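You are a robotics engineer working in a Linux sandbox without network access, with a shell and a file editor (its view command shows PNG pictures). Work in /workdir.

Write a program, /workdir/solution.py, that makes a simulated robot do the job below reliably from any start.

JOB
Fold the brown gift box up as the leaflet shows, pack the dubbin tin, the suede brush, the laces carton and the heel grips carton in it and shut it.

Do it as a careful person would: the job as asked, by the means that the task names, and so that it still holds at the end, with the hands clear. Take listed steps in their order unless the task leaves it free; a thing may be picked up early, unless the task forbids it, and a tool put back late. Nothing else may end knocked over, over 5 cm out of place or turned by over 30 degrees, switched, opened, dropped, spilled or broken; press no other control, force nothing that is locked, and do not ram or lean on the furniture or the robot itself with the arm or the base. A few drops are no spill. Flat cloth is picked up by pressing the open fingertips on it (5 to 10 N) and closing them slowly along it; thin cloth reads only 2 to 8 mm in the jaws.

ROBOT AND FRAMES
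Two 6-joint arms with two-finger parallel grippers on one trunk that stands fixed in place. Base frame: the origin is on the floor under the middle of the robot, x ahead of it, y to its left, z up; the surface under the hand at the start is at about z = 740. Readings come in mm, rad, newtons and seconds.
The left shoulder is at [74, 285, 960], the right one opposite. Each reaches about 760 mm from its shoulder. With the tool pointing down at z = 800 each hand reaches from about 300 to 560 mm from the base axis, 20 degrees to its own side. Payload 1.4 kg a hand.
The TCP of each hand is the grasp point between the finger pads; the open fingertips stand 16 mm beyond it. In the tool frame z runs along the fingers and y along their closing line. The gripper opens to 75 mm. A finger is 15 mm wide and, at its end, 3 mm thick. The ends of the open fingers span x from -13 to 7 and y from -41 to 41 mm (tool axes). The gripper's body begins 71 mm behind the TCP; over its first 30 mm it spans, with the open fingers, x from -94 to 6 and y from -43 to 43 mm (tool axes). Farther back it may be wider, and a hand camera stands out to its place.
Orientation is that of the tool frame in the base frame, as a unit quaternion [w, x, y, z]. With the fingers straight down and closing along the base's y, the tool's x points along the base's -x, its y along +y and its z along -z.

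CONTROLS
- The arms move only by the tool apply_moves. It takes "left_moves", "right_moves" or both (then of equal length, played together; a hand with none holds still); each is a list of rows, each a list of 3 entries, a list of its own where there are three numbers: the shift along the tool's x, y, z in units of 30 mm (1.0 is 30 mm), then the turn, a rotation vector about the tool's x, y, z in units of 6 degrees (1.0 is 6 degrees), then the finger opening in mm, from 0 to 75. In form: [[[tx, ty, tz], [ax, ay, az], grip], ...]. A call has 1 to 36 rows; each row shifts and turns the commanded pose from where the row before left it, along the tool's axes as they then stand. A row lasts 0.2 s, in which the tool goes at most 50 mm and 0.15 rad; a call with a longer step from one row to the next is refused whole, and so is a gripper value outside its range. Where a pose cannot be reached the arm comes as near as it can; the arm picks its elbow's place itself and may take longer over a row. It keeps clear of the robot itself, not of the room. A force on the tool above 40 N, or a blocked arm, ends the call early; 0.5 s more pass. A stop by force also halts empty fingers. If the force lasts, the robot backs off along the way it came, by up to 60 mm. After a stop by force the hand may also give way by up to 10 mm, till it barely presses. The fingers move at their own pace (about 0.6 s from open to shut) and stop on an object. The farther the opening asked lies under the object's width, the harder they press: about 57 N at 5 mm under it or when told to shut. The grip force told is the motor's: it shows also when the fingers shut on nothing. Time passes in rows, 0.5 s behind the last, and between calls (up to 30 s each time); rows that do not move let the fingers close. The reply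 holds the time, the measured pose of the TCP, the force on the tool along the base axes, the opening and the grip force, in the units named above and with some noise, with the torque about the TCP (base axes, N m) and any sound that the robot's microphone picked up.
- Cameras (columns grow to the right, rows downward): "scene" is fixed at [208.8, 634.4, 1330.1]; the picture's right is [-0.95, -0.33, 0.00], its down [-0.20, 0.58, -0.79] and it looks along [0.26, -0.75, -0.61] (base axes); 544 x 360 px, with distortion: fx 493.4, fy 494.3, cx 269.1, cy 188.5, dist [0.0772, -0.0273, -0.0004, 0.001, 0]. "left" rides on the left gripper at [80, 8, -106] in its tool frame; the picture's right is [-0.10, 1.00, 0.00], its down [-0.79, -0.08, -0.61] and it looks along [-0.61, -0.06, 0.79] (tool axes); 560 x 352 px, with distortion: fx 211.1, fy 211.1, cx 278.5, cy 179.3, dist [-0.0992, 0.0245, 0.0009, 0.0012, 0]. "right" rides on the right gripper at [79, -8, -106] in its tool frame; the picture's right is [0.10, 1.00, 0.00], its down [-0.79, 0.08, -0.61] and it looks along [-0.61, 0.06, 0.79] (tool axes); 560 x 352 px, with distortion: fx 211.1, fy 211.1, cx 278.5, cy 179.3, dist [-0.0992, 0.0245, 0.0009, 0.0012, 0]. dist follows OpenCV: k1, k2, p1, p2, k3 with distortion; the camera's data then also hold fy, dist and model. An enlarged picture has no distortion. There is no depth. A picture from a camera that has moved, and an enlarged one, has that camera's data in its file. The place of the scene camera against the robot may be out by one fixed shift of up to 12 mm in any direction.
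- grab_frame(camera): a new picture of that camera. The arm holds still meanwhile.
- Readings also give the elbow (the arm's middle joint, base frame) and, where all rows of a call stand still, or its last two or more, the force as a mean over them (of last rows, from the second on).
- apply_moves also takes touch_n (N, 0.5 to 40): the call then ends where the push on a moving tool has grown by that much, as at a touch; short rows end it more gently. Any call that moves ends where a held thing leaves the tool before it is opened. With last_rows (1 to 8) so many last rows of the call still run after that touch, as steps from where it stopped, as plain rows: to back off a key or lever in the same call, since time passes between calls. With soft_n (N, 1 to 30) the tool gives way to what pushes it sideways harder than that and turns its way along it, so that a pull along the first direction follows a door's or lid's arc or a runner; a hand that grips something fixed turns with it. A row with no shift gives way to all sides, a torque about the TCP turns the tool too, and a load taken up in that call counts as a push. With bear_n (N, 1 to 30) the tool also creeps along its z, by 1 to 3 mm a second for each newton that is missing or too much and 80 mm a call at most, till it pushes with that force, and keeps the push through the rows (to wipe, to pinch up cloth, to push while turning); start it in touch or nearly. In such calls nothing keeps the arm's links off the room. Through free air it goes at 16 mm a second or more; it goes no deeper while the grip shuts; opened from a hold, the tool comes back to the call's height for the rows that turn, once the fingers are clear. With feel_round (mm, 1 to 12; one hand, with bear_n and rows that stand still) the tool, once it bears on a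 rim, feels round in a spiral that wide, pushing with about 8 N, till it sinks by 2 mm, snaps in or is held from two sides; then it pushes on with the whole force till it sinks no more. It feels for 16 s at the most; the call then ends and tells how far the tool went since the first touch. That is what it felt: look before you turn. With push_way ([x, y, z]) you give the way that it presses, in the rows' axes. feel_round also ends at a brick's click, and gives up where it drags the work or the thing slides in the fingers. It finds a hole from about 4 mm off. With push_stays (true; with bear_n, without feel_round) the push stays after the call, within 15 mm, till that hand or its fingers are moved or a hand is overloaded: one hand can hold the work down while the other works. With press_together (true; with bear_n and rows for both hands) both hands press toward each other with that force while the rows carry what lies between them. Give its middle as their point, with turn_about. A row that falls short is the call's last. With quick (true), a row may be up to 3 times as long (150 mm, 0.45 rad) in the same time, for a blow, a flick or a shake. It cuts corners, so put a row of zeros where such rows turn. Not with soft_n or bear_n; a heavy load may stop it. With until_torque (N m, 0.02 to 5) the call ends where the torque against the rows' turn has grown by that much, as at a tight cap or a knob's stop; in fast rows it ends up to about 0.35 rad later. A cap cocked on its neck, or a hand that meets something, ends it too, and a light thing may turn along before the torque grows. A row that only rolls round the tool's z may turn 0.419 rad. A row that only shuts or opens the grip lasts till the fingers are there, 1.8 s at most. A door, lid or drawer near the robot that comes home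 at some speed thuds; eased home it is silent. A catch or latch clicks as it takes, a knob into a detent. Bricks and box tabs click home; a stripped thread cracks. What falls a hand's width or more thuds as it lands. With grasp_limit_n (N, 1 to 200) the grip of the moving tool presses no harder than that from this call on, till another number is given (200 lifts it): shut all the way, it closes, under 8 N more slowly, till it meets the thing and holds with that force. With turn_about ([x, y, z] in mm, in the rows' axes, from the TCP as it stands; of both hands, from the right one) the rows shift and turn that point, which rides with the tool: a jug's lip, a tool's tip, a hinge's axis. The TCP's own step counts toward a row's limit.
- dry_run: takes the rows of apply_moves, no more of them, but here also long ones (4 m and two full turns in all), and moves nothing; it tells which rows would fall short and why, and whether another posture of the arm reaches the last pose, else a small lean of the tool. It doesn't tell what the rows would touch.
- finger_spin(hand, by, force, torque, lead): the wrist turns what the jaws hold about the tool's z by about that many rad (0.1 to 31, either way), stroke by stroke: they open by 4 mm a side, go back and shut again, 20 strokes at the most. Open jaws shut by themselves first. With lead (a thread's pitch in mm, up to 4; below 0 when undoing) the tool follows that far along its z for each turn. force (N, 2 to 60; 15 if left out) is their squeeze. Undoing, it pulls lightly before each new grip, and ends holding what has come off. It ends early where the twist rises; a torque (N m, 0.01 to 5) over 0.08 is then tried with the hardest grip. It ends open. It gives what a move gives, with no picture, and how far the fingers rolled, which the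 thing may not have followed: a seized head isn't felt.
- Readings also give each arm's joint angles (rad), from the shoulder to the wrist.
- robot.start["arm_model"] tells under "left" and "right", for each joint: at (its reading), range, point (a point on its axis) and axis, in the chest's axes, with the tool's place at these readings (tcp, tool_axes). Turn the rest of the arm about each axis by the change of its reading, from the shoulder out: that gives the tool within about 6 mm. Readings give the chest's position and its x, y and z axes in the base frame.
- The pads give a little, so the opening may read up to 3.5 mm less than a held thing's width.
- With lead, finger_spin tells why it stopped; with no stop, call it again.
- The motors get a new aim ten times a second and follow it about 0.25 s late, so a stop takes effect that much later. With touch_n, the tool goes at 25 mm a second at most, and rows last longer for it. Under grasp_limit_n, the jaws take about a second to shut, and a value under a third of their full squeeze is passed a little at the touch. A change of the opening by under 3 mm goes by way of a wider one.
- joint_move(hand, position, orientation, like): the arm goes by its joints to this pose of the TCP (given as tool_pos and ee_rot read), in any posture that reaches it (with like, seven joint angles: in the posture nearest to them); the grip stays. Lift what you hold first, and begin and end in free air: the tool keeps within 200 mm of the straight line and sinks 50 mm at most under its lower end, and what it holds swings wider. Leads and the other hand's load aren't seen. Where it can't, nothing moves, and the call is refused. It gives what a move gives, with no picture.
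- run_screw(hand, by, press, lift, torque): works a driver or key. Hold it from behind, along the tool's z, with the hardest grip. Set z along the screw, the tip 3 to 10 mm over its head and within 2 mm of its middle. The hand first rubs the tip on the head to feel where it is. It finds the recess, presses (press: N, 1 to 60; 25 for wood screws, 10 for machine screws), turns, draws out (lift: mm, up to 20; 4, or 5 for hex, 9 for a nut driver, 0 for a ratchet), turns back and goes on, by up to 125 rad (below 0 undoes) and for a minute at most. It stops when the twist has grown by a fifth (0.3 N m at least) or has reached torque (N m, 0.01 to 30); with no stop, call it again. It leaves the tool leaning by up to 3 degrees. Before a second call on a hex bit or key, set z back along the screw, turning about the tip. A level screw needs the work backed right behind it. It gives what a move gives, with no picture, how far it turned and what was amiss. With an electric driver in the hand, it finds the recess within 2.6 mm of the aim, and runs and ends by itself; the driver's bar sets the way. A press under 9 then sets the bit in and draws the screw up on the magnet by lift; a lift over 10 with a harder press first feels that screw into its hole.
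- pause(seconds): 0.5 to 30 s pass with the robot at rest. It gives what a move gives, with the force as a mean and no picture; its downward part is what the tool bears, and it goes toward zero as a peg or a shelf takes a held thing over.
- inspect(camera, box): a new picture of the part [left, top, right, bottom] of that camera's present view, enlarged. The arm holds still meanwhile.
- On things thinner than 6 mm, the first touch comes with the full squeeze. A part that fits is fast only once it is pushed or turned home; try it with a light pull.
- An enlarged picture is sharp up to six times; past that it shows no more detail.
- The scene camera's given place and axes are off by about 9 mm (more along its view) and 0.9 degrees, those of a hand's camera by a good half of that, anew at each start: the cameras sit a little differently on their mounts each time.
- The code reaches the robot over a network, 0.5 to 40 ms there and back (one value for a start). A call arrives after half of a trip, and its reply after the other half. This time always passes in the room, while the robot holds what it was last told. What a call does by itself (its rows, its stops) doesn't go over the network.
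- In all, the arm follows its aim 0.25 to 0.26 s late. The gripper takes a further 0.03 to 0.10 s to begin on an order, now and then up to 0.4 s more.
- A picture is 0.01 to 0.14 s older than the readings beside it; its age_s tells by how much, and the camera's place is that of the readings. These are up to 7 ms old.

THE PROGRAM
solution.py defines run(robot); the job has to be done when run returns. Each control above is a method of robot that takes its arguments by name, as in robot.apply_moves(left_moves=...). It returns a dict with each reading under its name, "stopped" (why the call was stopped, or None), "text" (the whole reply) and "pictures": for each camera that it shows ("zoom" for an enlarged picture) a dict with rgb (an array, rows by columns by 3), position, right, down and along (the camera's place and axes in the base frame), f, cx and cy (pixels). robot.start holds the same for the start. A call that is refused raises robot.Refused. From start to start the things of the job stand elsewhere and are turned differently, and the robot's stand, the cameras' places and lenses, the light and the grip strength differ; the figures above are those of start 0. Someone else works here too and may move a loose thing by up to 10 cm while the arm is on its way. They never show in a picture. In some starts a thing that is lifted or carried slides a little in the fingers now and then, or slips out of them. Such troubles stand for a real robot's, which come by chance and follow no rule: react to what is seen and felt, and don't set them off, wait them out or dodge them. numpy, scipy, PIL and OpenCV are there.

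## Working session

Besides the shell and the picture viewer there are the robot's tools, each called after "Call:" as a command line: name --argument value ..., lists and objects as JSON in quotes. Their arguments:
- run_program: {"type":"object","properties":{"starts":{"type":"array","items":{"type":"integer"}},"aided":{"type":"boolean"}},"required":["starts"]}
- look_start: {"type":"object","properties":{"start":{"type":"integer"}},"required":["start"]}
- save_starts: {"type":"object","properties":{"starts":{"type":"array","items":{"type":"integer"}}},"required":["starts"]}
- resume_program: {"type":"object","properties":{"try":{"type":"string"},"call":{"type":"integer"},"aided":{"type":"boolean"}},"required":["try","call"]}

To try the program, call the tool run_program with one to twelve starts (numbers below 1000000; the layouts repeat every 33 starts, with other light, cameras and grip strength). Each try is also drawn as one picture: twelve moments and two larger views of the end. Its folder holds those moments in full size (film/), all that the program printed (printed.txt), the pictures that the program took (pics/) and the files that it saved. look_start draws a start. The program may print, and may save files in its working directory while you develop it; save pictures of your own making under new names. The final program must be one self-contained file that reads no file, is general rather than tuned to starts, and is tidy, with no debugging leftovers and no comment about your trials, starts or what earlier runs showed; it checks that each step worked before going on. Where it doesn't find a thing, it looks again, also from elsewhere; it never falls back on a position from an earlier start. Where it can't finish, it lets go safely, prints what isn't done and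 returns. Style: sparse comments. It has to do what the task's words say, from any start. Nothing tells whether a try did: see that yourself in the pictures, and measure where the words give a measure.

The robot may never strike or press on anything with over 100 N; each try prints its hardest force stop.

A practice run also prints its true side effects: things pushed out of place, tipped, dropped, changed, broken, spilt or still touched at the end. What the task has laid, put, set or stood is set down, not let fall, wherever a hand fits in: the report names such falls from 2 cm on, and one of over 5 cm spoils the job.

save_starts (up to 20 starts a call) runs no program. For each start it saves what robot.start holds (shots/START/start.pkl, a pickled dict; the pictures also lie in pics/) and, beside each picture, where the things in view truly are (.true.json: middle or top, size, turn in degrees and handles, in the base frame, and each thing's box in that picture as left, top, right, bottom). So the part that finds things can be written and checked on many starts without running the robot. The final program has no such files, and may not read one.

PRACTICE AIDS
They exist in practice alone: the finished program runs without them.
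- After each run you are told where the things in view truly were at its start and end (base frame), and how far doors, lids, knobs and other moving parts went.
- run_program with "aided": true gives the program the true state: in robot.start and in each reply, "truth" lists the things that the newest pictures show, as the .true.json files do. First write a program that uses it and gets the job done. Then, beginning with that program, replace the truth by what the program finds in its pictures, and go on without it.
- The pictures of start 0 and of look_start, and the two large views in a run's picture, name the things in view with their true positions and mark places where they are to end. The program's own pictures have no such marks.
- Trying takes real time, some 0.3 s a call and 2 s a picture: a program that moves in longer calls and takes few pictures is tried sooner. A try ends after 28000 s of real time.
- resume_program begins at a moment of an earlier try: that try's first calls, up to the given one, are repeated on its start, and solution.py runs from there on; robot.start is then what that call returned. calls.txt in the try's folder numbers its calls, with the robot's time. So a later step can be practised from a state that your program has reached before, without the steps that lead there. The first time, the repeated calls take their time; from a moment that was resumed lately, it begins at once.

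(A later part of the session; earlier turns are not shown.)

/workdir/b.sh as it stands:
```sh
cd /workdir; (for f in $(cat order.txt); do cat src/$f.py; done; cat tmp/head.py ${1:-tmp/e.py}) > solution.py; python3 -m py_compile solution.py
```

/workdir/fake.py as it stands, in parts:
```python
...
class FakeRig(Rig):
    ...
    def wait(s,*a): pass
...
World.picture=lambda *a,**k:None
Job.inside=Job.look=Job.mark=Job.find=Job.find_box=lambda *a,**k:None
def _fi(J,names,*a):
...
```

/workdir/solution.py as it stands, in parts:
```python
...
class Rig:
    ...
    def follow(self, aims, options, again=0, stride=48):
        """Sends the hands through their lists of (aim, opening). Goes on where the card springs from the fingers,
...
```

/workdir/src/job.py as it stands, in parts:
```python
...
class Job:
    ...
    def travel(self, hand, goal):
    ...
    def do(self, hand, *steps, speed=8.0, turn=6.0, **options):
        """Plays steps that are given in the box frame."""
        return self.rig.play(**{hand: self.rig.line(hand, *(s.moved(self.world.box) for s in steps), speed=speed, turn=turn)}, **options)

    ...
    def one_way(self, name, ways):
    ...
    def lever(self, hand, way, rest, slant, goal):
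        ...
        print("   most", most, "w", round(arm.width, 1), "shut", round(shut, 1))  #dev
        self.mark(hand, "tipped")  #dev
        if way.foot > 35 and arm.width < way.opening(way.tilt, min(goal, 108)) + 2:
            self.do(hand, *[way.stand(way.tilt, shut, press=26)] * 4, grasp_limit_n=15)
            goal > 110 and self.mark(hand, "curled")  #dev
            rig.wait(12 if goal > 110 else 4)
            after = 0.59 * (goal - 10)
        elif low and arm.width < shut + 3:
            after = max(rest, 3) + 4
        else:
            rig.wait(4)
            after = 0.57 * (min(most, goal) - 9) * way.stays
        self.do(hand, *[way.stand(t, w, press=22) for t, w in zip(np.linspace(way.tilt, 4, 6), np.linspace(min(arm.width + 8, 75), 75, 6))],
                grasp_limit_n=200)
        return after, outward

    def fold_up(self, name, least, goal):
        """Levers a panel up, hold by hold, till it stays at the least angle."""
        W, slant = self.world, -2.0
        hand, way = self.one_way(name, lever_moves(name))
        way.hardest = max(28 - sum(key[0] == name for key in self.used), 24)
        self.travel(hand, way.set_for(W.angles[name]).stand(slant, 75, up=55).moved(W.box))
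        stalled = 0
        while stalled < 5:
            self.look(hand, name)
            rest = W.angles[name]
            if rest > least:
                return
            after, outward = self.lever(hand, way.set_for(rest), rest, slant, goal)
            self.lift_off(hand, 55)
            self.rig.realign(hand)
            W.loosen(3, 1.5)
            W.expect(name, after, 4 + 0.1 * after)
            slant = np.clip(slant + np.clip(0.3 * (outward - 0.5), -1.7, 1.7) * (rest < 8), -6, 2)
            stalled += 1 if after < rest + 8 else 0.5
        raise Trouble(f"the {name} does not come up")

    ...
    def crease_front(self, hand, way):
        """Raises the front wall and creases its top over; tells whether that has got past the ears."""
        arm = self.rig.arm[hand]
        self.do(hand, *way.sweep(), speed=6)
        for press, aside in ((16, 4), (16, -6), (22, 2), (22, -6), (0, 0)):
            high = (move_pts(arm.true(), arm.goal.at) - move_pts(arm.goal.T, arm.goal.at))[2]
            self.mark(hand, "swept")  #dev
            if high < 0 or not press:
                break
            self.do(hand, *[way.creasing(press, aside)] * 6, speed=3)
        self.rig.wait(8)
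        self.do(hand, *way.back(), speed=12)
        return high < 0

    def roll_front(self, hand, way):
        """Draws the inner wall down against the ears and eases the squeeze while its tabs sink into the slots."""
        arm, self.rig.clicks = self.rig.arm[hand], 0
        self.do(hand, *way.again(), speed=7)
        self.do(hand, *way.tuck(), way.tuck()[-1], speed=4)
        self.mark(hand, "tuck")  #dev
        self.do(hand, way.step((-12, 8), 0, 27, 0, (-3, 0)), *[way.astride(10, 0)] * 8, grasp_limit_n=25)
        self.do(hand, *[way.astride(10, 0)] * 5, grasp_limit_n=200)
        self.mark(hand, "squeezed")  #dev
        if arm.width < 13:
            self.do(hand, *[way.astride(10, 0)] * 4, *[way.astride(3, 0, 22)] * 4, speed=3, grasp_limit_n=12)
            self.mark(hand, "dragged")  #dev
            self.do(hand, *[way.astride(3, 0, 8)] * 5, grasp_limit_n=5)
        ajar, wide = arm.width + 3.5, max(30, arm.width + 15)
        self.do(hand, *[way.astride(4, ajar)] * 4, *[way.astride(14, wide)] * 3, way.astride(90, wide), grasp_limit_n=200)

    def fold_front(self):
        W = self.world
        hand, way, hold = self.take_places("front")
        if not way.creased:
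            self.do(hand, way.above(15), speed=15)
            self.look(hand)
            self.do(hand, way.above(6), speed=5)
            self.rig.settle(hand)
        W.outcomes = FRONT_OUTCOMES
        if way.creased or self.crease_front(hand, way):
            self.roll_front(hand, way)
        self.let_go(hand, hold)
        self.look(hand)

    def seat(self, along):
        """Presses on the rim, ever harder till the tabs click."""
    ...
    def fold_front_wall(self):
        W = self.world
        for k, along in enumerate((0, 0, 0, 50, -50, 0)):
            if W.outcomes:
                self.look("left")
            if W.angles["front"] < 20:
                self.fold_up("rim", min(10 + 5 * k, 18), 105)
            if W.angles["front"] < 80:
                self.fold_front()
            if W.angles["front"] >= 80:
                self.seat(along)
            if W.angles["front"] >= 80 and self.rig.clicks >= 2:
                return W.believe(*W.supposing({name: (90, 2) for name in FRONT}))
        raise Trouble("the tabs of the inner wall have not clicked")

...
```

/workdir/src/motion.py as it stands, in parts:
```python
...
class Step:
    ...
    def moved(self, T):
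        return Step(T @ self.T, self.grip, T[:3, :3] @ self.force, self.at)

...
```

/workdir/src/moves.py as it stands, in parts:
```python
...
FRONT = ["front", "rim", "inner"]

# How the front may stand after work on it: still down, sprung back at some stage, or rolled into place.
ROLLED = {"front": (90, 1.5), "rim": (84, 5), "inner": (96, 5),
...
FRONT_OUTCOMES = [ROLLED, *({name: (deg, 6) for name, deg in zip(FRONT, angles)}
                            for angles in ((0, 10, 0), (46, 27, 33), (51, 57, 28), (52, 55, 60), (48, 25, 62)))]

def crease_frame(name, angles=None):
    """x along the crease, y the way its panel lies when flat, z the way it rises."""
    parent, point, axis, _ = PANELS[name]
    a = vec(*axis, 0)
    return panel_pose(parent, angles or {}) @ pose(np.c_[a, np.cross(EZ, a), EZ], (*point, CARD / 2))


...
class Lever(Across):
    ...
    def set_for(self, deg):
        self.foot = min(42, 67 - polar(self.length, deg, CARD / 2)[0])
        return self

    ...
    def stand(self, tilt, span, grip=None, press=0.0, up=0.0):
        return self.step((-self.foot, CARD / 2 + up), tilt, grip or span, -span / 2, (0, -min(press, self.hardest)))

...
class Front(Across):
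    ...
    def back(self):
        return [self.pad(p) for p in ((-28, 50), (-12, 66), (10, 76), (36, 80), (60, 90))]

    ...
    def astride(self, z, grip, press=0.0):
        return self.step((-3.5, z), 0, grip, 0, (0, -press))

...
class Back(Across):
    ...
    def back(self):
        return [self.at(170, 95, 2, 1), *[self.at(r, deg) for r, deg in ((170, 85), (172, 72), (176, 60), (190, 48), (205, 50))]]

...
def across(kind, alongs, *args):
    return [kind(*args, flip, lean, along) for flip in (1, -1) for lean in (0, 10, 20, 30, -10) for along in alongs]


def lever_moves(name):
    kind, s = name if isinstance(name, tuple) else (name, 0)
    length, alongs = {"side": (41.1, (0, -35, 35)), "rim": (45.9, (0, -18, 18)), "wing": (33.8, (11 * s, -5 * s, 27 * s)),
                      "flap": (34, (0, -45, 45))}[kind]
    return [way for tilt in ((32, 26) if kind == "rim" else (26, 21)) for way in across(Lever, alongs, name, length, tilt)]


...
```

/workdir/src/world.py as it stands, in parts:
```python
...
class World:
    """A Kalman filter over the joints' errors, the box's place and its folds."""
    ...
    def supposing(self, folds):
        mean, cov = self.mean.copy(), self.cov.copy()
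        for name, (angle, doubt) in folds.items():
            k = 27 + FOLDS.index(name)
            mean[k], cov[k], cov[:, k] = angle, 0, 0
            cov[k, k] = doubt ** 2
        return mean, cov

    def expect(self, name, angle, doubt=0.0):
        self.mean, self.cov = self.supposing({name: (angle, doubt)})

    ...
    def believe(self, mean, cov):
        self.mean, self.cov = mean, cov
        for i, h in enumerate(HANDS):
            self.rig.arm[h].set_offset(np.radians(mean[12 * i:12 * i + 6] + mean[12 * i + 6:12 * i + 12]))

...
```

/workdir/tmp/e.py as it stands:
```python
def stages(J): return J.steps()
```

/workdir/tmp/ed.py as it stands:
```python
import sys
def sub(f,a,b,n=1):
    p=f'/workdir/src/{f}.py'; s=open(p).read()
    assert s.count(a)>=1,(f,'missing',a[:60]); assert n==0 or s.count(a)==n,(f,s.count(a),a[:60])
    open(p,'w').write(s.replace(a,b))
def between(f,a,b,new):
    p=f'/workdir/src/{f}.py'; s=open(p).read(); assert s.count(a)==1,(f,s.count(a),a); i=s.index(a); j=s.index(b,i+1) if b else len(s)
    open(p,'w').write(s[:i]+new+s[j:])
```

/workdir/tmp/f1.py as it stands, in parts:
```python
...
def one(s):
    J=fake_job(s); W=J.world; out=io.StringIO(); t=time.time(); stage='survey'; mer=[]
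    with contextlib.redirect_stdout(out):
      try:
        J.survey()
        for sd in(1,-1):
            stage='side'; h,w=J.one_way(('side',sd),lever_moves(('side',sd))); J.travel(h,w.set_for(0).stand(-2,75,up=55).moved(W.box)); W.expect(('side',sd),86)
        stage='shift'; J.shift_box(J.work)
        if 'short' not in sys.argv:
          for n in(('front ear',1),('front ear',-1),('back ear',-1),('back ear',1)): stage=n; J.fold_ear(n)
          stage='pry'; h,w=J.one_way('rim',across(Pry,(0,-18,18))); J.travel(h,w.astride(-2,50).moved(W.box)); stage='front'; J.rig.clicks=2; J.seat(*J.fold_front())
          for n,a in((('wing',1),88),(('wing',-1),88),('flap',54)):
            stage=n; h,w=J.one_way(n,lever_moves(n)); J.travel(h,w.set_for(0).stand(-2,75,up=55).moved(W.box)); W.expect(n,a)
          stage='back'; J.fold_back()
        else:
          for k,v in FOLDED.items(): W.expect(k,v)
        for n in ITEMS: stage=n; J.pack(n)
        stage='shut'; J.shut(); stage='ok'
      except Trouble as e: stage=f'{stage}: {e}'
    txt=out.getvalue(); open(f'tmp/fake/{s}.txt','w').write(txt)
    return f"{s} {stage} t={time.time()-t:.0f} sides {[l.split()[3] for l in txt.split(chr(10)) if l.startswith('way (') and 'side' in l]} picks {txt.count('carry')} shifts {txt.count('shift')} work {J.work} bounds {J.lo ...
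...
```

```bash
cd /workdir; sed -n '/^561 /,/^579 /p' runs/076_start35/dev.txt | sed -E 's/ +/ /g; s/box\[[^ ]* [^ ]* [^ ]* //; s/[LR]be=[0-9]* //g' | cut -c1-170;  sed -n '/^387 /,/^407 /p' runs/076_start33/dev.txt | sed -E 's/ +/ /g; s/box\[[^ ]* [^ ]* [^ ]* //; s/[LR]be=[0-9]* //g' | cut -c1-170; sed -n '/CKPT fold-left-back/,$p' runs/076_start54/dev.txt | grep -E "swept|back|tuck|squeez" | head -5 | sed -E 's/ +/ /g; s/box\[[^ ]* [^ ]* [^ ]* //; s/[LR]be=[0-9]* //g' | cut -c1-170; grep -E "swept|back|tuck|squeez|press" runs/074_start19/dev.txt | sed -E 's/ +/ /g; s/box\[[^ ]* [^ ]* [^ ]* //; s/[LR]be=[0-9]* //g' | cut -c1-170 | tail -8
```

```text
561 look left ok q=0.33 n=190 d[-7, -11]-1 !Rfe~90 iw=-1 wt=14 Lfe=69 Rfe=86 Rs=83
566 swept at [-51.8 -27.5 5. ] err [-17.1 -27.5 -27.5] F [ 2. -0.2 7.1] w 32.2 0.0 fw=38 Rfe=86 wt=17 Rs=83 Lfe=70
569 back at [-128. -4.4 86.9] err [-0.5 -4.4 -4.6] F [ 2.7 8.5 -1.2] w 32.2 0.1 wt=17 fw=38 Rs=83 Rfe=86 Lfe=70
572 tuck at [-64. -15.1 3.4] err [-21.5 -15.1 -3.1] F [-7.1 -1.1 26.6] w 28.1 8.6 fw=53 wt=44 iw=12 Rfe=86 Lfe=73 Rs=83
575 squeezed at [-66.6 -8.8 18.4] err [-2.6 -8.8 9.9] F [2.3 2.6 5.9] w 2.5 32.4 fw=89 wt=8 iw=-4 Rfe=89 Lfe=90 Rs=82
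578 look left BAD q=0.22 n=195 d[-4, 9]-0 !fw~90 !wt~82 !iw~98 !Ls~90 !Lfe~90 !Rs~90 iw=1 wt=22 fw=53 Rfe=86 Lfe=73 Rs=82 Ls=69
search [(-9, 0.25), (-21, 0.22), (-8, 0.25), (-30, 0.14), (-7, 0.26), (-30, 0.17)] [ 411.4 -117.4 -97.1]
TROUBLE 578 Lost('the box does not look as it should') ['fold_front_wall2143', 'fold_front1951', 'look1640']
579 trouble at [-69.1 -4.7 64.2] err [-5.1 -4.7 -7.3] F [-0.7 -1.7 -5.1] w 30.2 0.0 iw=1 wt=22 fw=53 Rfe=86 Lfe=73 Rs=82 Ls=69
387 look left ok q=0.35 n=207 d[2, 9]+2 !iw~0 iw=5 wt=11 Lfe=83 Rs=80 Rfe=84 Ls=80
394 swept at [-27.6 5.9 41.6] err [7.2 5.9 9.1] F [ 1.9 -0.8 16.4] w 31.3 0.0 iw=68 wt=33 fw=92 Lfe=100 Rfe=100 Ls=82 Rs=82
397 back at [-129.7 -4.6 88.5] err [-2.2 -4.6 -3. ] F [ 2.8 8.6 -0.5] w 31.7 0.1 iw=51 wt=18 fw=39 Rs=81 Rfe=84 Ls=80 Lfe=83
400 tuck at [-39.7 4.1 19.9] err [ 2.8 4.1 13.4] F [-4.6 -1.1 29.3] w 28.1 10.6 iw=105 wt=34 fw=91 Lfe=92 Rfe=92 Ls=84 Rs=84
403 squeezed at [-65.9 6.1 17.5] err [-1.9 6.1 9. ] F [5.7 6.3 2.6] w 8.1 57.3 iw=122 fw=91 wt=57 Lfe=90 Rfe=90 Rs=87 Ls=87
406 look left BAD q=0.30 n=207 d[2, 7]+2 !fw~90 !wt~82 !iw~98 !Ls~90 !Lfe~90 !Rs~90 !Rfe~90 iw=70 wt=28 fw=52 Lfe=83 Rfe=84 Rs=81 Ls=80
search [(0, 0.3), (-1, 0.29), (-30, 0.17), (-11, 0.24), (-3, 0.28), (-19, 0.2)] [398.4 -24.4 -93.4]
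TROUBLE 406 Lost('the box does not look as it should') ['fold_front_wall2143', 'fold_front1951', 'look1640']
407 trouble at [-71.8 -1.1 69.7] err [-7.8 -1.1 -1.8] F [-0.1 -1.9 -4.5] w 29.6 0.0 iw=70 wt=28 fw=52 Lfe=83 Rfe=84 Rs=81 Ls=80
CKPT fold-left-back-ear-in call 639
752 swept at [-24.9 3.1 42.7] err [ 9.8 3.1 10.2] F [ 3.8 4.1 17.7] w 31.5 0.0 iw=60 wt=39 fw=92 Lfe=104 Rfe=105 Ls=82 Rs=82
755 back at [-128.6 -6.1 87.4] err [-1.1 -6.1 -4.1] F [ 4.7 11.1 -0.4] w 31.9 0.0 iw=48 wt=23 fw=39 Rs=81 Rfe=85 Lfe=73
way ('back ear', 1) right 10.0 {'flip': 1, 'lean': 0, 'first': 0, 'last': 140} [-130. -60. 3.] [ 0.3 0. -1. ]
CKPT fold-left-back-ear-in call 305
333 swept at [-32.9 0.1 17.3] err [ 1.8 0.1 -15.2] F [ 4. -0.6 7.5] w 32.6 0.0 iw=44 wt=98 fw=90 Lfe=90 Rfe=92 Ls=90 Rs=91
336 back at [-129.3 -4.8 88.9] err [-1.8 -4.8 -2.6] F [ 4.6 8.3 -0.9] w 32.9 0.0 iw=28 wt=57 fw=50 Rs=82 Rfe=86 Ls=78
339 tuck at [-38.3 -0.8 1.3] err [ 4.2 -0.8 -5.2] F [-1. 0.6 23.2] w 27.5 13.9 iw=57 fw=88 wt=97 Lfe=90 Rfe=90 Rs=90 Ls=90
343 squeezed at [-64.6 4.8 5.4] err [-0.6 4.8 -3.1] F [ 4.4 5.6 -1.6] w 8.6 36.8 fw=90 iw=109 wt=71 bw=1 Lfe=90 Rfe=90 Rs=88 Ls=88
352 press 10 at [-58.4 3.5 43.9] err [ 3.6 3.5 -2.6] F [ 1. 3.1 13.6] w 0.0 38.1 wt=83 iw=96 fw=89 Lfe=90 Rfe=90 Ls=89 Rs=89 heard: click, click
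354 press 16 at [-58.3 3.5 42.7] err [ 3.7 3.5 -3.8] F [-0.3 0.7 18.9] w 0.0 38.4 wt=90 iw=89 fw=90 Lfe=90 Rfe=90 Ls=89 Rs=89 Rbe=85
```

```bash
cd /workdir; cat > tmp/p4.py <<'E'
from ed import *
between('moves','# How the front may stand','def crease_frame','''
def front_at(*states):
    return [{name: (deg, 6) for name, deg in zip(FRONT, angles)} for angles in states]


# How the front may stand before its top has been creased over, and afterwards.
UNCREASED = front_at((0, 10, 0), (25, 15, 0), (45, 20, 0), (45, 25, 38), (52, 28, 70))
CREASED = front_at((51, 57, 28), (52, 55, 60)) + [
    {"front": (90, 1.5), "rim": (84, 5), "inner": (96, 5), **{(name, s): (89.5, 0) for name in ("side", "front ear") for s in (1, -1)}}]


''')
sub('job','''        self.rig.wait(8)
        self.do(hand, *way.back(), speed=12)
        return high < 0''','''        self.rig.wait(8)
        self.do(hand, *way.back(), speed=12)
        return -23 < high < 0''')
sub('job','''        arm, self.rig.clicks = self.rig.arm[hand], 0
''','''        arm, self.rig.clicks, self.world.outcomes = self.rig.arm[hand], 0, CREASED
''')
sub('job','''        if arm.width < 13:
''','''        if not 5 < arm.width < 13:
            self.world.outcomes = UNCREASED + CREASED[:2]
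        else:
''')
sub('job','''        W.outcomes = FRONT_OUTCOMES
        if way.creased''','''        W.outcomes = UNCREASED
        if way.creased''')
sub('job','W.outcomes = FRONT_OUTCOMES','W.outcomes = CREASED')
sub('job','''            after = max(rest, 3) + 4
''','''            after = 4
''')
sub('job','W.expect(name, after, 4 + 0.1 * after)','W.expect(name, after, min(1 + after / 7, 10))')
sub('job','self.fold_up("rim", min(10 + 5 * k, 18), 105)','self.fold_up("rim", min(8 + 6 * k, 15), 105)')
s=open('/workdir/tmp/f1.py').read()
s=s.replace("""stage='pry'; h,w=J.one_way('rim',across(Pry,(0,-18,18))); J.travel(h,w.astride(-2,50).moved(W.box)); stage='front'; J.rig.clicks=2; J.seat(*J.fold_front())""",
"""stage='pry'; h,w=J.one_way('rim',lever_moves('rim')); J.travel(h,w.set_for(0).stand(-2,75,up=55).moved(W.box)); W.expect('rim',14); stage='front'; J.fold_front(); W.believe(*W.supposing(CREASED[1])); J.fold_front(); W.believe(*W.supposing(CREASED[2])); J.seat(0); J.seat(50); J.seat(-50)""")
open('/workdir/tmp/f1.py','w').write(s)
s=open('/workdir/fake.py').read()
s=s.replace("Job.inside=Job.look=Job.mark=Job.find=Job.find_box=lambda *a,**k:None","Job.inside=Job.look=Job.mark=Job.find_box=lambda *a,**k:None\nJob.find=World.take=lambda *a,**k:True")
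open('/workdir/fake.py','w').write(s)
E
cd tmp && python3 p4.py; cd ..; ./py tmp/f1.py 0 4 8 13 21 26; grep -hE "way (rim|front)" tmp/fake/{0,4,8}.txt | cut -c1-120
```

```text
0 ok t=11 sides ['10.0', '10.0'] picks 5 shifts 1 work [400.  10. -98.] bounds [ 179.2 -438. ] [649.6 318. ]
4 ok t=9 sides ['9.0', '10.0'] picks 6 shifts 1 work [400. -36. -98.] bounds [ 241.4 -488. ] [644.8 282.8]
8 ok t=7 sides ['1.9', '8.0'] picks 6 shifts 1 work [435.  10. -98.] bounds [ 310.  -441.1] [772.3 318. ]
13 ok t=12 sides ['10.0', '10.0'] picks 7 shifts 1 work [400.  10. -98.] bounds [ 184.9 -438. ] [633.5 318. ]
21 ok t=10 sides ['8.9', '8.9'] picks 6 shifts 2 work [435. -36. -98.] bounds [ 291.2 -488. ] [729.5 268. ]
26 ok t=9 sides ['10.0', '9.3'] picks 5 shifts 1 work [400. -60. -98.] bounds [ 169.4 -538. ] [630.  227.3]
way rim 14.2 left 1 0 [-110.5    0.     1.5]
way front left 7.5 {'flip': 1, 'lean': 0} [45.  0.  3.] [-0.6  0.  -0.8]
way front left 7.4 {'flip': 1, 'lean': -10} [45.  0.  3.] [-0.6  0.  -0.8]
way rim 9.0 left 1 10 [-67.5   0.    1.5]
way rim -0.6 left 1 20 [-67.5  50.    1.5]
way rim 0.2 right -1 -10 [-67.5 -50.    1.5]
way rim 13.2 left 1 10 [-110.5    0.     1.5]
way front left 7.5 {'flip': 1, 'lean': 0} [45.  0.  3.] [-0.6  0.  -0.8]
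way front left 7.4 {'flip': 1, 'lean': -10} [45.  0.  3.] [-0.6  0.  -0.8]
way rim 9.0 left 1 10 [-67.5   0.    1.5]
way rim -0.6 right 1 20 [-67.5  50.    1.5]
way rim -1.0 right 1 0 [-67.5 -50.    1.5]
way rim 13.7 left 1 0 [-110.5  -18.     1.5]
way front left 7.5 {'flip': 1, 'lean': 0} [45.  0.  3.] [-0.6  0.  -0.8]
way front left 7.4 {'flip': 1, 'lean': -10} [45.  0.  3.] [-0.6  0.  -0.8]
way rim 9.0 left 1 10 [-67.5   0.    1.5]
way rim -0.6 left 1 20 [-67.5  50.    1.5]
way rim -1.0 left 1 0 [-67.5 -50.    1.5]
```

```bash
cd /workdir; cat > final.sh <<'E'
# builds the self-contained solution.py
cd /workdir; (cat src/top.txt; for f in $(cat order.txt); do cat src/$f.py; done) | grep -v '#dev$' > solution.py; python3 -m py_compile solution.py; wc -l solution.py
E
cat > src/top.txt <<'E'
"""Folds the gift box up as its leaflet shows, packs the four things in it and shuts the lid."""
E
sh b.sh
```

```text
(no output)
```

Call:
run_program --starts '[69,70,72,73,75,77,78,79,81,91]' --aided true

```text
start 69: the program ran to its end; ended at 1588 s after 861 calls; force stops 2, the hardest at 40 N; side effects: none; picture: runs/077_start69/film.png
truly, at the start (base frame, mm): brown gift box middle [437.0, -162.0, 741.0], turned -68.0 degrees; dubbin tin middle [456.0, 93.0, 751.0], turned 79.0 degrees; brown gift box inside top [439.0, -161.0, 743.0], turned -68.0 degrees; suede brush middle [573.0, 135.0, 753.0], turned 148.0 degrees; laces carton middle [389.0, -449.0, 749.0], turned 77.0 degrees; heel grips carton middle [566.0, -340.0, 749.0], turned -28.0 degrees; skate wheel middle [342.0, 357.0, 776.0], turned 0.0 degrees; skate wheel middle [342.0, 277.0, 776.0], turned 0.0 degrees; brown gift box inner wall middle [309.0, -214.0, 741.0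], turned to 0.0 degrees (shut 90.0, open 0.0); brown gift box wall top middle [332.0, -205.0, 741.0], turned to -0.0 degrees (shut 90.0, open 0.0); brown gift box right front ear middle [400.0, -310.0, 741.0], turned to -0.0 degrees (shut 90.0, open 0.0); blue barrel cushion middle [423.0, 372.0, 754.0], turned -90.0 degrees; brown gift box front wall middle [355.0, -196.0, 741.0], turned to -0.0 degrees (shut 90.0, open 0.0); yellow cone cushion middle [423.0, 317.0, 754.0], turned -90.0 degrees; thumb nut middle [423.0, 262.0, 756.0], turned -90.0 degrees; cushion washer middle [488.0, 372.0, 760.0], turned -90.0 degrees
truly, at the end (base frame, mm): brown gift box middle [420.0, -41.0, 741.0], turned 169.0 degrees; dubbin tin middle [422.0, 167.0, 751.0], turned 78.0 degrees; brown gift box inside top [420.0, -42.0, 743.0], turned 169.0 degrees; suede brush middle [573.0, 135.0, 753.0], turned 148.0 degrees; laces carton middle [389.0, -449.0, 749.0], turned 77.0 degrees; heel grips carton middle [467.0, -401.0, 749.0], turned -1.0 degrees; brown gift box inner wall middle [437.0, 49.0, 793.0], turned to 67.0 degrees (shut 90.0, open 0.0); brown gift box wall top middle [439.0, 59.0, 773.0], turned to 17.0 degrees (shut 90.0, open 0.0); brown gift box back wall middle [403.0, -128.0, 742.0], turned to 0.1 degrees (shut 90.0, open 0.0); brown gift box right back ear middle [327.0, -91.0, 767.0], turned to 84.3 degrees (shut 90.0, open 0.0); brown gift box front wall middle [435.0, 42.0, 756.0], turned to 41.4 degrees (shut 90.0, open 0.0); brown gift box left back ear middle [488.0, -124.0, 767.0], turned to 78.7 degrees (shut 90.0, open 0.0); brown gift box right front ear middle [354.0, 43.0, 768.0], turned to 77.1 degrees (shut 90.0, open 0.0); brown gift box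 right side middle [316.0, -21.0, 763.0], turned to 78.1 degrees (shut 90.0, open 0.0); brown gift box left side middle [524.0, -60.0, 763.0], turned to 78.6 degrees (shut 90.0, open 0.0); brown gift box left front ear middle [511.0, 14.0, 768.0], turned to 77.5 degrees (shut 90.0, open 0.0)
truly, parts that move: brown gift box inner wall turns from 90 (shut) to 0 (open) degrees: 0 at the start, -0.5 to 125.1 on the way, 67 at the end; brown gift box wall top turns from 90 (shut) to 0 (open) degrees: -0 at the start, -0.1 to 60 on the way, 17 at the end; brown gift box right front ear turns from 90 (shut) to 0 (open) degrees: -0 at the start, -7.4 to 143.7 on the way, 77.1 at the end; brown gift box front wall turns from 90 (shut) to 0 (open) degrees: -0 at the start, -2.2 to 93.3 on the way, 41.4 at the end; brown gift box right side turns from 90 (shut) to 0 (open) degrees: 0 at the start, 0 to 137.9 on the way, 78.1 at the end; brown gift box back wall turns from 90 (shut) to 0 (open) degrees: -0 at the start, -0.5 to 0.7 on the way, 0.1 at the end; brown gift box right back ear turns from 90 (shut) to 0 (open) degrees: 0 at the start, -7.4 to 143.3 on the way, 84.3 at the end; brown gift box left side turns from 90 (shut) to 0 (open) degrees: 0 at the start, 0 to 138.4 on the way, 78.6 at the end
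TROUBLE in roll-front-wall-over 858 Trouble('gave up')

start 70: the program ran to its end; ended at 1284 s after 765 calls; force stops 0; side effects: none; picture: runs/077_start70/film.png
truly, at the start (base frame, mm): brown gift box middle [369.0, -44.0, 741.0], turned -91.0 degrees; dubbin tin middle [432.0, 230.0, 751.0], turned 20.0 degrees; brown gift box inside top [370.0, -44.0, 743.0], turned -91.0 degrees; suede brush middle [327.0, 188.0, 753.0], turned 8.0 degrees; laces carton middle [494.0, -262.0, 749.0], turned 38.0 degrees; heel grips carton middle [277.0, -295.0, 749.0], turned 24.0 degrees; brown gift box left front ear middle [280.0, 80.0, 741.0], turned to -0.0 degrees (shut 90.0, open 0.0); brown gift box left side middle [371.0, 79.0, 741.0], turned to 0.0 degrees (shut 90.0, open 0.0); brown gift box right side middle [366.0, -168.0, 741.0], turned to 0.0 degrees (shut 90.0, open 0.0); brown gift box right front ear middle [275.0, -165.0, 741.0], turned to -0.0 degrees (shut 90.0, open 0.0); brown gift box front wall middle [279.0, -43.0, 741.0], turned to -0.0 degrees (shut 90.0, open 0.0); brown gift box left back ear middle [460.0, 77.0, 741.0], turned to 0.0 degrees (shut 90.0, open 0.0); brown gift box wall top middle [255.0, -42.0, 741.0], turned to -0.0 degrees (shut 90.0, open 0.0); brown gift box inner wall middle [230.0, -41.0, 741.0], turned to 0.0 degrees (shut 90.0, open 0.0); brown gift box right back ear middle [455.0, -169.0, 741.0], turned to 0.0 degrees (shut 90.0, open 0.0); brown gift box back wall middle [458.0, -46.0, 741.0], turned to -0.0 degrees (shut 90.0, open 0.0)
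truly, at the end (base frame, mm): brown gift box middle [385.0, 17.0, 741.0], turned 173.0 degrees; dubbin tin middle [432.0, 232.0, 751.0], turned 20.0 degrees; brown gift box inside top [385.0, 15.0, 743.0], turned 173.0 degrees; suede brush middle [324.0, 240.0, 753.0], turned -1.0 degrees; laces carton middle [437.0, -321.0, 749.0], turned 1.0 degrees; brown gift box lid flap middle [358.0, -211.0, 809.0], turned to 59.4 degrees (shut 90.0, open 0.0); brown gift box wall top middle [392.0, 81.0, 785.0], turned to 80.3 degrees (shut 90.0, open 0.0); brown gift box left lid wing middle [461.0, -158.0, 784.0], turned to 95.0 degrees (shut 90.0, open 0.0); brown gift box front wall middle [393.0, 84.0, 763.0], turned to 89.4 degrees (shut 90.0, open 0.0); brown gift box inner wall middle [392.0, 77.0, 765.0], turned to 98.6 degrees (shut 90.0, open 0.0); brown gift box left front ear middle [467.0, 72.0, 764.0], turned to 89.5 degrees (shut 90.0, open 0.0); brown gift box lid middle [365.0, -151.0, 768.0], turned to 17.3 degrees (shut 90.0, open 0.0); toe stop middle [435.0, 362.0, 769.0], turned -90.0 degrees; brown gift box left side middle [486.0, 5.0, 763.0], turned to 88.6 degrees (shut 90.0, open 0.0); thumb nut middle [373.0, 362.0, 756.0], turned -90.0 degrees; brown gift box right side middle [284.0, 29.0, 763.0], turned to 88.8 degrees (shut 90.0, open 0.0)
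truly, parts that move: brown gift box left front ear turns from 90 (shut) to 0 (open) degrees: -0 at the start, -12.9 to 140 on the way, 89.5 at the end; brown gift box left side turns from 90 (shut) to 0 (open) degrees: 0 at the start, 0 to 140.5 on the way, 88.6 at the end; brown gift box right side turns from 90 (shut) to 0 (open) degrees: 0 at the start, 0 to 138.2 on the way, 88.8 at the end; brown gift box right front ear turns from 90 (shut) to 0 (open) degrees: -0 at the start, -7 to 141.7 on the way, 89.5 at the end; brown gift box front wall turns from 90 (shut) to 0 (open) degrees: -0 at the start, -3.4 to 92.5 on the way, 89.4 at the end; brown gift box left back ear turns from 90 (shut) to 0 (open) degrees: 0 at the start, -12.8 to 133 on the way, 78.2 at the end; brown gift box wall top turns from 90 (shut) to 0 (open) degrees: -0 at the start, -0.2 to 80.7 on the way, 80.3 at the end; brown gift box inner wall turns from 90 (shut) to 0 (open) degrees: 0 at the start, -1.2 to 110 on the way, 98.6 at the end
TROUBLE in fold-back-wall-up 762 Trouble('gave up')

start 72: the program ran to its end; ended at 1237 s after 751 calls; force stops 0; side effects: gift back is still touched; gift lid is still touched; picture: runs/077_start72/film.png
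truly, at the start (base frame, mm): brown gift box middle [420.0, -76.0, 741.0], turned -69.0 degrees; dubbin tin middle [352.0, 140.0, 751.0], turned -108.0 degrees; brown gift box inside top [422.0, -75.0, 743.0], turned -69.0 degrees; suede brush middle [625.0, 228.0, 753.0], turned 65.0 degrees; laces carton middle [377.0, -354.0, 749.0], turned 65.0 degrees; heel grips carton middle [508.0, -269.0, 749.0], turned 80.0 degrees; brown gift box left front ear middle [290.0, 5.0, 741.0], turned to -0.0 degrees (shut 90.0, open 0.0); brown gift box left side middle [375.0, 39.0, 741.0], turned to 0.0 degrees (shut 90.0, open 0.0); brown gift box right front ear middle [380.0, -224.0, 741.0], turned to -0.0 degrees (shut 90.0, open 0.0); brown gift box inner wall middle [291.0, -127.0, 741.0], turned to 0.0 degrees (shut 90.0, open 0.0); brown gift box wall top middle [314.0, -118.0, 741.0], turned to -0.0 degrees (shut 90.0, open 0.0); brown gift box front wall middle [337.0, -109.0, 741.0], turned to -0.0 degrees (shut 90.0, open 0.0); brown gift box right side middle [465.0, -191.0, 741.0], turned to 0.0 degrees (shut 90.0, open 0.0); brown gift box left back ear middle [458.0, 71.0, 741.0], turned to 0.0 degrees (shut 90.0, open 0.0); brown gift box back wall middle [503.0, -43.0, 741.0], turned to -0.0 degrees (shut 90.0, open 0.0); brown gift box right back ear middle [547.0, -158.0, 741.0], turned to 0.0 degrees (shut 90.0, open 0.0)
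truly, at the end (base frame, mm): brown gift box middle [408.0, 22.0, 741.0], turned 176.0 degrees; dubbin tin middle [356.0, 49.0, 754.0], turned -109.0 degrees; brown gift box inside top [408.0, 21.0, 743.0], turned 176.0 degrees; suede brush middle [459.0, 46.0, 756.0], turned -6.0 degrees; laces carton middle [359.0, 3.0, 752.0], turned 173.0 degrees; heel grips carton middle [445.0, 0.0, 752.0], turned 1.0 degrees; brown gift box lid middle [406.0, -8.0, 826.0], turned to 59.1 degrees (shut 90.0, open 0.0); brown gift box lid flap middle [410.0, 56.0, 868.0], turned to 41.6 degrees (shut 90.0, open 0.0); brown gift box back wall middle [403.0, -49.0, 763.0], turned to 78.4 degrees (shut 90.0, open 0.0); brown gift box left back ear middle [485.0, -36.0, 763.0], turned to 117.7 degrees (shut 90.0, open 0.0); brown gift box right back ear middle [324.0, -25.0, 763.0], turned to 117.4 degrees (shut 90.0, open 0.0); brown gift box left lid wing middle [505.0, -1.0, 816.0], turned to 85.2 degrees (shut 90.0, open 0.0); brown gift box right lid wing middle [309.0, 12.0, 816.0], turned to 85.2 degrees (shut 90.0, open 0.0); brown gift box wall top middle [412.0, 87.0, 785.0], turned to 85.6 degrees (shut 90.0, open 0.0); brown gift box left side middle [510.0, 16.0, 763.0], turned to 88.9 degrees (shut 90.0, open 0.0); brown gift box right side middle [306.0, 29.0, 763.0], turned to 88.9 degrees (shut 90.0, open 0.0)
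truly, parts that move: brown gift box left front ear turns from 90 (shut) to 0 (open) degrees: -0 at the start, -14.9 to 139.6 on the way, 89.5 at the end; brown gift box left side turns from 90 (shut) to 0 (open) degrees: 0 at the start, 0 to 141.5 on the way, 88.9 at the end; brown gift box right front ear turns from 90 (shut) to 0 (open) degrees: -0 at the start, -14.2 to 141.4 on the way, 89.5 at the end; brown gift box inner wall turns from 90 (shut) to 0 (open) degrees: 0 at the start, -1 to 105 on the way, 93.5 at the end; brown gift box wall top turns from 90 (shut) to 0 (open) degrees: -0 at the start, -0.5 to 97.4 on the way, 85.6 at the end; brown gift box front wall turns from 90 (shut) to 0 (open) degrees: -0 at the start, -2.7 to 91.2 on the way, 89.3 at the end; brown gift box right side turns from 90 (shut) to 0 (open) degrees: 0 at the start, 0 to 141.1 on the way, 88.9 at the end; brown gift box left back ear turns from 90 (shut) to 0 (open) degrees: 0 at the start, -14.9 to 139.5 on the way, 117.7 at the end
TROUBLE in shut-lid 748 Trouble('gave up')

start 73: the program ran to its end; ended at 1082 s after 566 calls; force stops 7, the hardest at 41 N; side effects: gift is still touched; gift roll is still touched; gift inner is still touched; picture: runs/077_start73/film.png
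truly, at the start (base frame, mm): brown gift box middle [362.0, -134.0, 741.0], turned -78.0 degrees; dubbin tin middle [409.0, 100.0, 751.0], turned 60.0 degrees; brown gift box inside top [364.0, -133.0, 743.0], turned -78.0 degrees; suede brush middle [515.0, 109.0, 753.0], turned 62.0 degrees; laces carton middle [606.0, -323.0, 749.0], turned 5.0 degrees; heel grips carton middle [359.0, -376.0, 749.0], turned -166.0 degrees; skate wheel middle [292.0, 407.0, 776.0], turned 0.0 degrees; skate wheel middle [292.0, 327.0, 776.0], turned 0.0 degrees; blue barrel cushion middle [373.0, 422.0, 754.0], turned -90.0 degrees; yellow cone cushion middle [373.0, 367.0, 754.0], turned -90.0 degrees; brown gift box right side middle [387.0, -254.0, 741.0], turned to 0.0 degrees (shut 90.0, open 0.0); brown gift box right front ear middle [298.0, -273.0, 741.0], turned to -0.0 degrees (shut 90.0, open 0.0); thumb nut middle [373.0, 312.0, 756.0], turned -90.0 degrees; cushion washer middle [438.0, 422.0, 760.0], turned -90.0 degrees; cushion washer middle [438.0, 367.0, 760.0], turned -90.0 degrees; parts board middle [413.0, 367.0, 759.0], turned -90.0 degrees
truly, at the end (base frame, mm): brown gift box middle [411.0, 4.0, 741.0], turned 168.0 degrees; dubbin tin middle [416.0, 203.0, 751.0], turned 59.0 degrees; brown gift box inside top [411.0, 2.0, 743.0], turned 168.0 degrees; suede brush middle [515.0, 178.0, 753.0], turned -1.0 degrees; laces carton middle [606.0, -323.0, 749.0], turned 5.0 degrees; heel grips carton middle [359.0, -376.0, 749.0], turned -166.0 degrees; brown gift box inner wall middle [424.0, 66.0, 784.0], turned to 103.5 degrees (shut 90.0, open 0.0); brown gift box wall top middle [428.0, 86.0, 785.0], turned to 19.2 degrees (shut 90.0, open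 0.0); brown gift box front wall middle [427.0, 78.0, 762.0], turned to 67.9 degrees (shut 90.0, open 0.0); brown gift box right front ear middle [350.0, 76.0, 762.0], turned to 103.2 degrees (shut 90.0, open 0.0); brown gift box left side middle [510.0, -17.0, 763.0], turned to 92.2 degrees (shut 90.0, open 0.0); brown gift box left back ear middle [472.0, -80.0, 762.0], turned to 75.9 degrees (shut 90.0, open 0.0); brown gift box left front ear middle [496.0, 46.0, 762.0], turned to 103.0 degrees (shut 90.0, open 0.0); brown gift box back wall middle [393.0, -83.0, 742.0], turned to 0.3 degrees (shut 90.0, open 0.0); brown gift box right side middle [313.0, 25.0, 763.0], turned to 92.2 degrees (shut 90.0, open 0.0); brown gift box right back ear middle [323.0, -45.0, 762.0], turned to 84.9 degrees (shut 90.0, open 0.0)
truly, parts that move: brown gift box right side turns from 90 (shut) to 0 (open) degrees: 0 at the start, 0 to 139.9 on the way, 92.2 at the end; brown gift box right front ear turns from 90 (shut) to 0 (open) degrees: -0 at the start, -11.5 to 142.5 on the way, 103.2 at the end; brown gift box right back ear turns from 90 (shut) to 0 (open) degrees: 0 at the start, -11.5 to 144.5 on the way, 84.9 at the end; brown gift box front wall turns from 90 (shut) to 0 (open) degrees: -0 at the start, -3.6 to 91.4 on the way, 67.9 at the end; brown gift box back wall turns from 90 (shut) to 0 (open) degrees: -0 at the start, -0.8 to 0.9 on the way, 0.3 at the end; brown gift box right lid wing turns from 90 (shut) to 0 (open) degrees: 0 at the start, 0 to 0.4 on the way, 0.4 at the end; brown gift box left side turns from 90 (shut) to 0 (open) degrees: 0 at the start, 0 to 142.4 on the way, 92.2 at the end; brown gift box wall top turns from 90 (shut) to 0 (open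) degrees: -0 at the start, -2.1 to 59.8 on the way, 19.2 at the end
TROUBLE in roll-front-wall-over 563 Trouble('gave up')

start 75: the program ran to its end; ended at 1204 s after 629 calls; force stops 10, the hardest at 44 N; side effects: gift is still touched; gift inner is still touched; picture: runs/077_start75/film.png
truly, at the start (base frame, mm): brown gift box middle [425.0, -47.0, 741.0], turned -100.0 degrees; dubbin tin middle [694.0, 100.0, 751.0], turned 32.0 degrees; brown gift box inside top [427.0, -48.0, 743.0], turned -100.0 degrees; suede brush middle [387.0, 214.0, 753.0], turned -109.0 degrees; laces carton middle [394.0, -270.0, 749.0], turned 88.0 degrees; heel grips carton middle [484.0, -351.0, 749.0], turned -156.0 degrees; brown gift box inner wall middle [289.0, -22.0, 741.0], turned to 0.0 degrees (shut 90.0, open 0.0); brown gift box left front ear middle [358.0, 90.0, 741.0], turned to -0.0 degrees (shut 90.0, open 0.0); brown gift box wall top middle [313.0, -27.0, 741.0], turned to -0.0 degrees (shut 90.0, open 0.0); brown gift box front wall middle [337.0, -31.0, 741.0], turned to -0.0 degrees (shut 90.0, open 0.0); brown gift box right front ear middle [313.0, -152.0, 741.0], turned to -0.0 degrees (shut 90.0, open 0.0); brown gift box left side middle [447.0, 74.0, 741.0], turned to 0.0 degrees (shut 90.0, open 0.0); brown gift box right side middle [403.0, -168.0, 741.0], turned to 0.0 degrees (shut 90.0, open 0.0); brown gift box right back ear middle [490.0, -184.0, 741.0], turned to 0.0 degrees (shut 90.0, open 0.0); brown gift box left back ear middle [535.0, 58.0, 741.0], turned to 0.0 degrees (shut 90.0, open 0.0); brown gift box back wall middle [513.0, -63.0, 741.0], turned to -0.0 degrees (shut 90.0, open 0.0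)
truly, at the end (base frame, mm): brown gift box middle [439.0, 12.0, 741.0], turned 172.0 degrees; dubbin tin middle [694.0, 100.0, 751.0], turned 32.0 degrees; brown gift box inside top [439.0, 10.0, 743.0], turned 172.0 degrees; suede brush middle [415.0, 238.0, 753.0], turned -180.0 degrees; laces carton middle [389.0, -358.0, 749.0], turned 0.0 degrees; heel grips carton middle [484.0, -351.0, 749.0], turned -156.0 degrees; brown gift box inner wall middle [449.0, 86.0, 789.0], turned to 75.3 degrees (shut 90.0, open 0.0); brown gift box back wall middle [428.0, -77.0, 742.0], turned to 0.4 degrees (shut 90.0, open 0.0); brown gift box wall top middle [452.0, 105.0, 779.0], turned to 33.2 degrees (shut 90.0, open 0.0); brown gift box front wall middle [450.0, 92.0, 759.0], turned to 51.7 degrees (shut 90.0, open 0.0); brown gift box right front ear middle [372.0, 88.0, 766.0], turned to 84.9 degrees (shut 90.0, open 0.0); brown gift box right back ear middle [352.0, -44.0, 765.0], turned to 83.4 degrees (shut 90.0, open 0.0); brown gift box left back ear middle [509.0, -66.0, 765.0], turned to 82.1 degrees (shut 90.0, open 0.0); brown gift box left front ear middle [525.0, 69.0, 766.0], turned to 82.8 degrees (shut 90.0, open 0.0); brown gift box right side middle [337.0, 25.0, 763.0], turned to 84.1 degrees (shut 90.0, open 0.0); brown gift box lid middle [417.0, -160.0, 742.0], turned to -0.5 degrees (shut 90.0, open 0.0)
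truly, parts that move: brown gift box inner wall turns from 90 (shut) to 0 (open) degrees: 0 at the start, -0.4 to 125.9 on the way, 75.3 at the end; brown gift box left front ear turns from 90 (shut) to 0 (open) degrees: -0 at the start, -14.1 to 139 on the way, 82.8 at the end; brown gift box wall top turns from 90 (shut) to 0 (open) degrees: -0 at the start, -1.9 to 60.1 on the way, 33.2 at the end; brown gift box front wall turns from 90 (shut) to 0 (open) degrees: -0 at the start, -1.7 to 91.4 on the way, 51.7 at the end; brown gift box right front ear turns from 90 (shut) to 0 (open) degrees: -0 at the start, -13.1 to 142.9 on the way, 84.9 at the end; brown gift box left side turns from 90 (shut) to 0 (open) degrees: 0 at the start, 0 to 141.1 on the way, 84.2 at the end; brown gift box right side turns from 90 (shut) to 0 (open) degrees: 0 at the start, 0 to 140.6 on the way, 84.1 at the end; brown gift box right back ear turns from 90 (shut) to 0 (open) degrees: 0 at the start, -13 to 142 on the way, 83.4 at the end
TROUBLE in roll-front-wall-over 626 Trouble('gave up')

start 77: the program ran to its end; ended at 1444 s after 764 calls; force stops 3, the hardest at 40 N; side effects: none; picture: runs/077_start77/film.png
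truly, at the start (base frame, mm): brown gift box middle [400.0, -72.0, 741.0], turned -73.0 degrees; dubbin tin middle [493.0, 233.0, 751.0], turned -117.0 degrees; brown gift box inside top [401.0, -71.0, 743.0], turned -73.0 degrees; suede brush middle [508.0, 144.0, 753.0], turned 1.0 degrees; laces carton middle [632.0, -300.0, 749.0], turned 87.0 degrees; heel grips carton middle [442.0, -303.0, 749.0], turned 159.0 degrees; skate wheel middle [342.0, 457.0, 776.0], turned 0.0 degrees; skate wheel middle [342.0, 377.0, 776.0], turned 0.0 degrees; blue barrel cushion middle [423.0, 472.0, 754.0], turned -90.0 degrees; brown gift box right front ear middle [348.0, -216.0, 741.0], turned to -0.0 degrees (shut 90.0, open 0.0); yellow cone cushion middle [423.0, 417.0, 754.0], turned -90.0 degrees; brown gift box right side middle [436.0, -189.0, 741.0], turned to 0.0 degrees (shut 90.0, open 0.0); brown gift box front wall middle [314.0, -98.0, 741.0], turned to -0.0 degrees (shut 90.0, open 0.0); brown gift box wall top middle [290.0, -105.0, 741.0], turned to -0.0 degrees (shut 90.0, open 0.0); cushion washer middle [488.0, 472.0, 760.0], turned -90.0 degrees; thumb nut middle [423.0, 362.0, 756.0], turned -90.0 degrees
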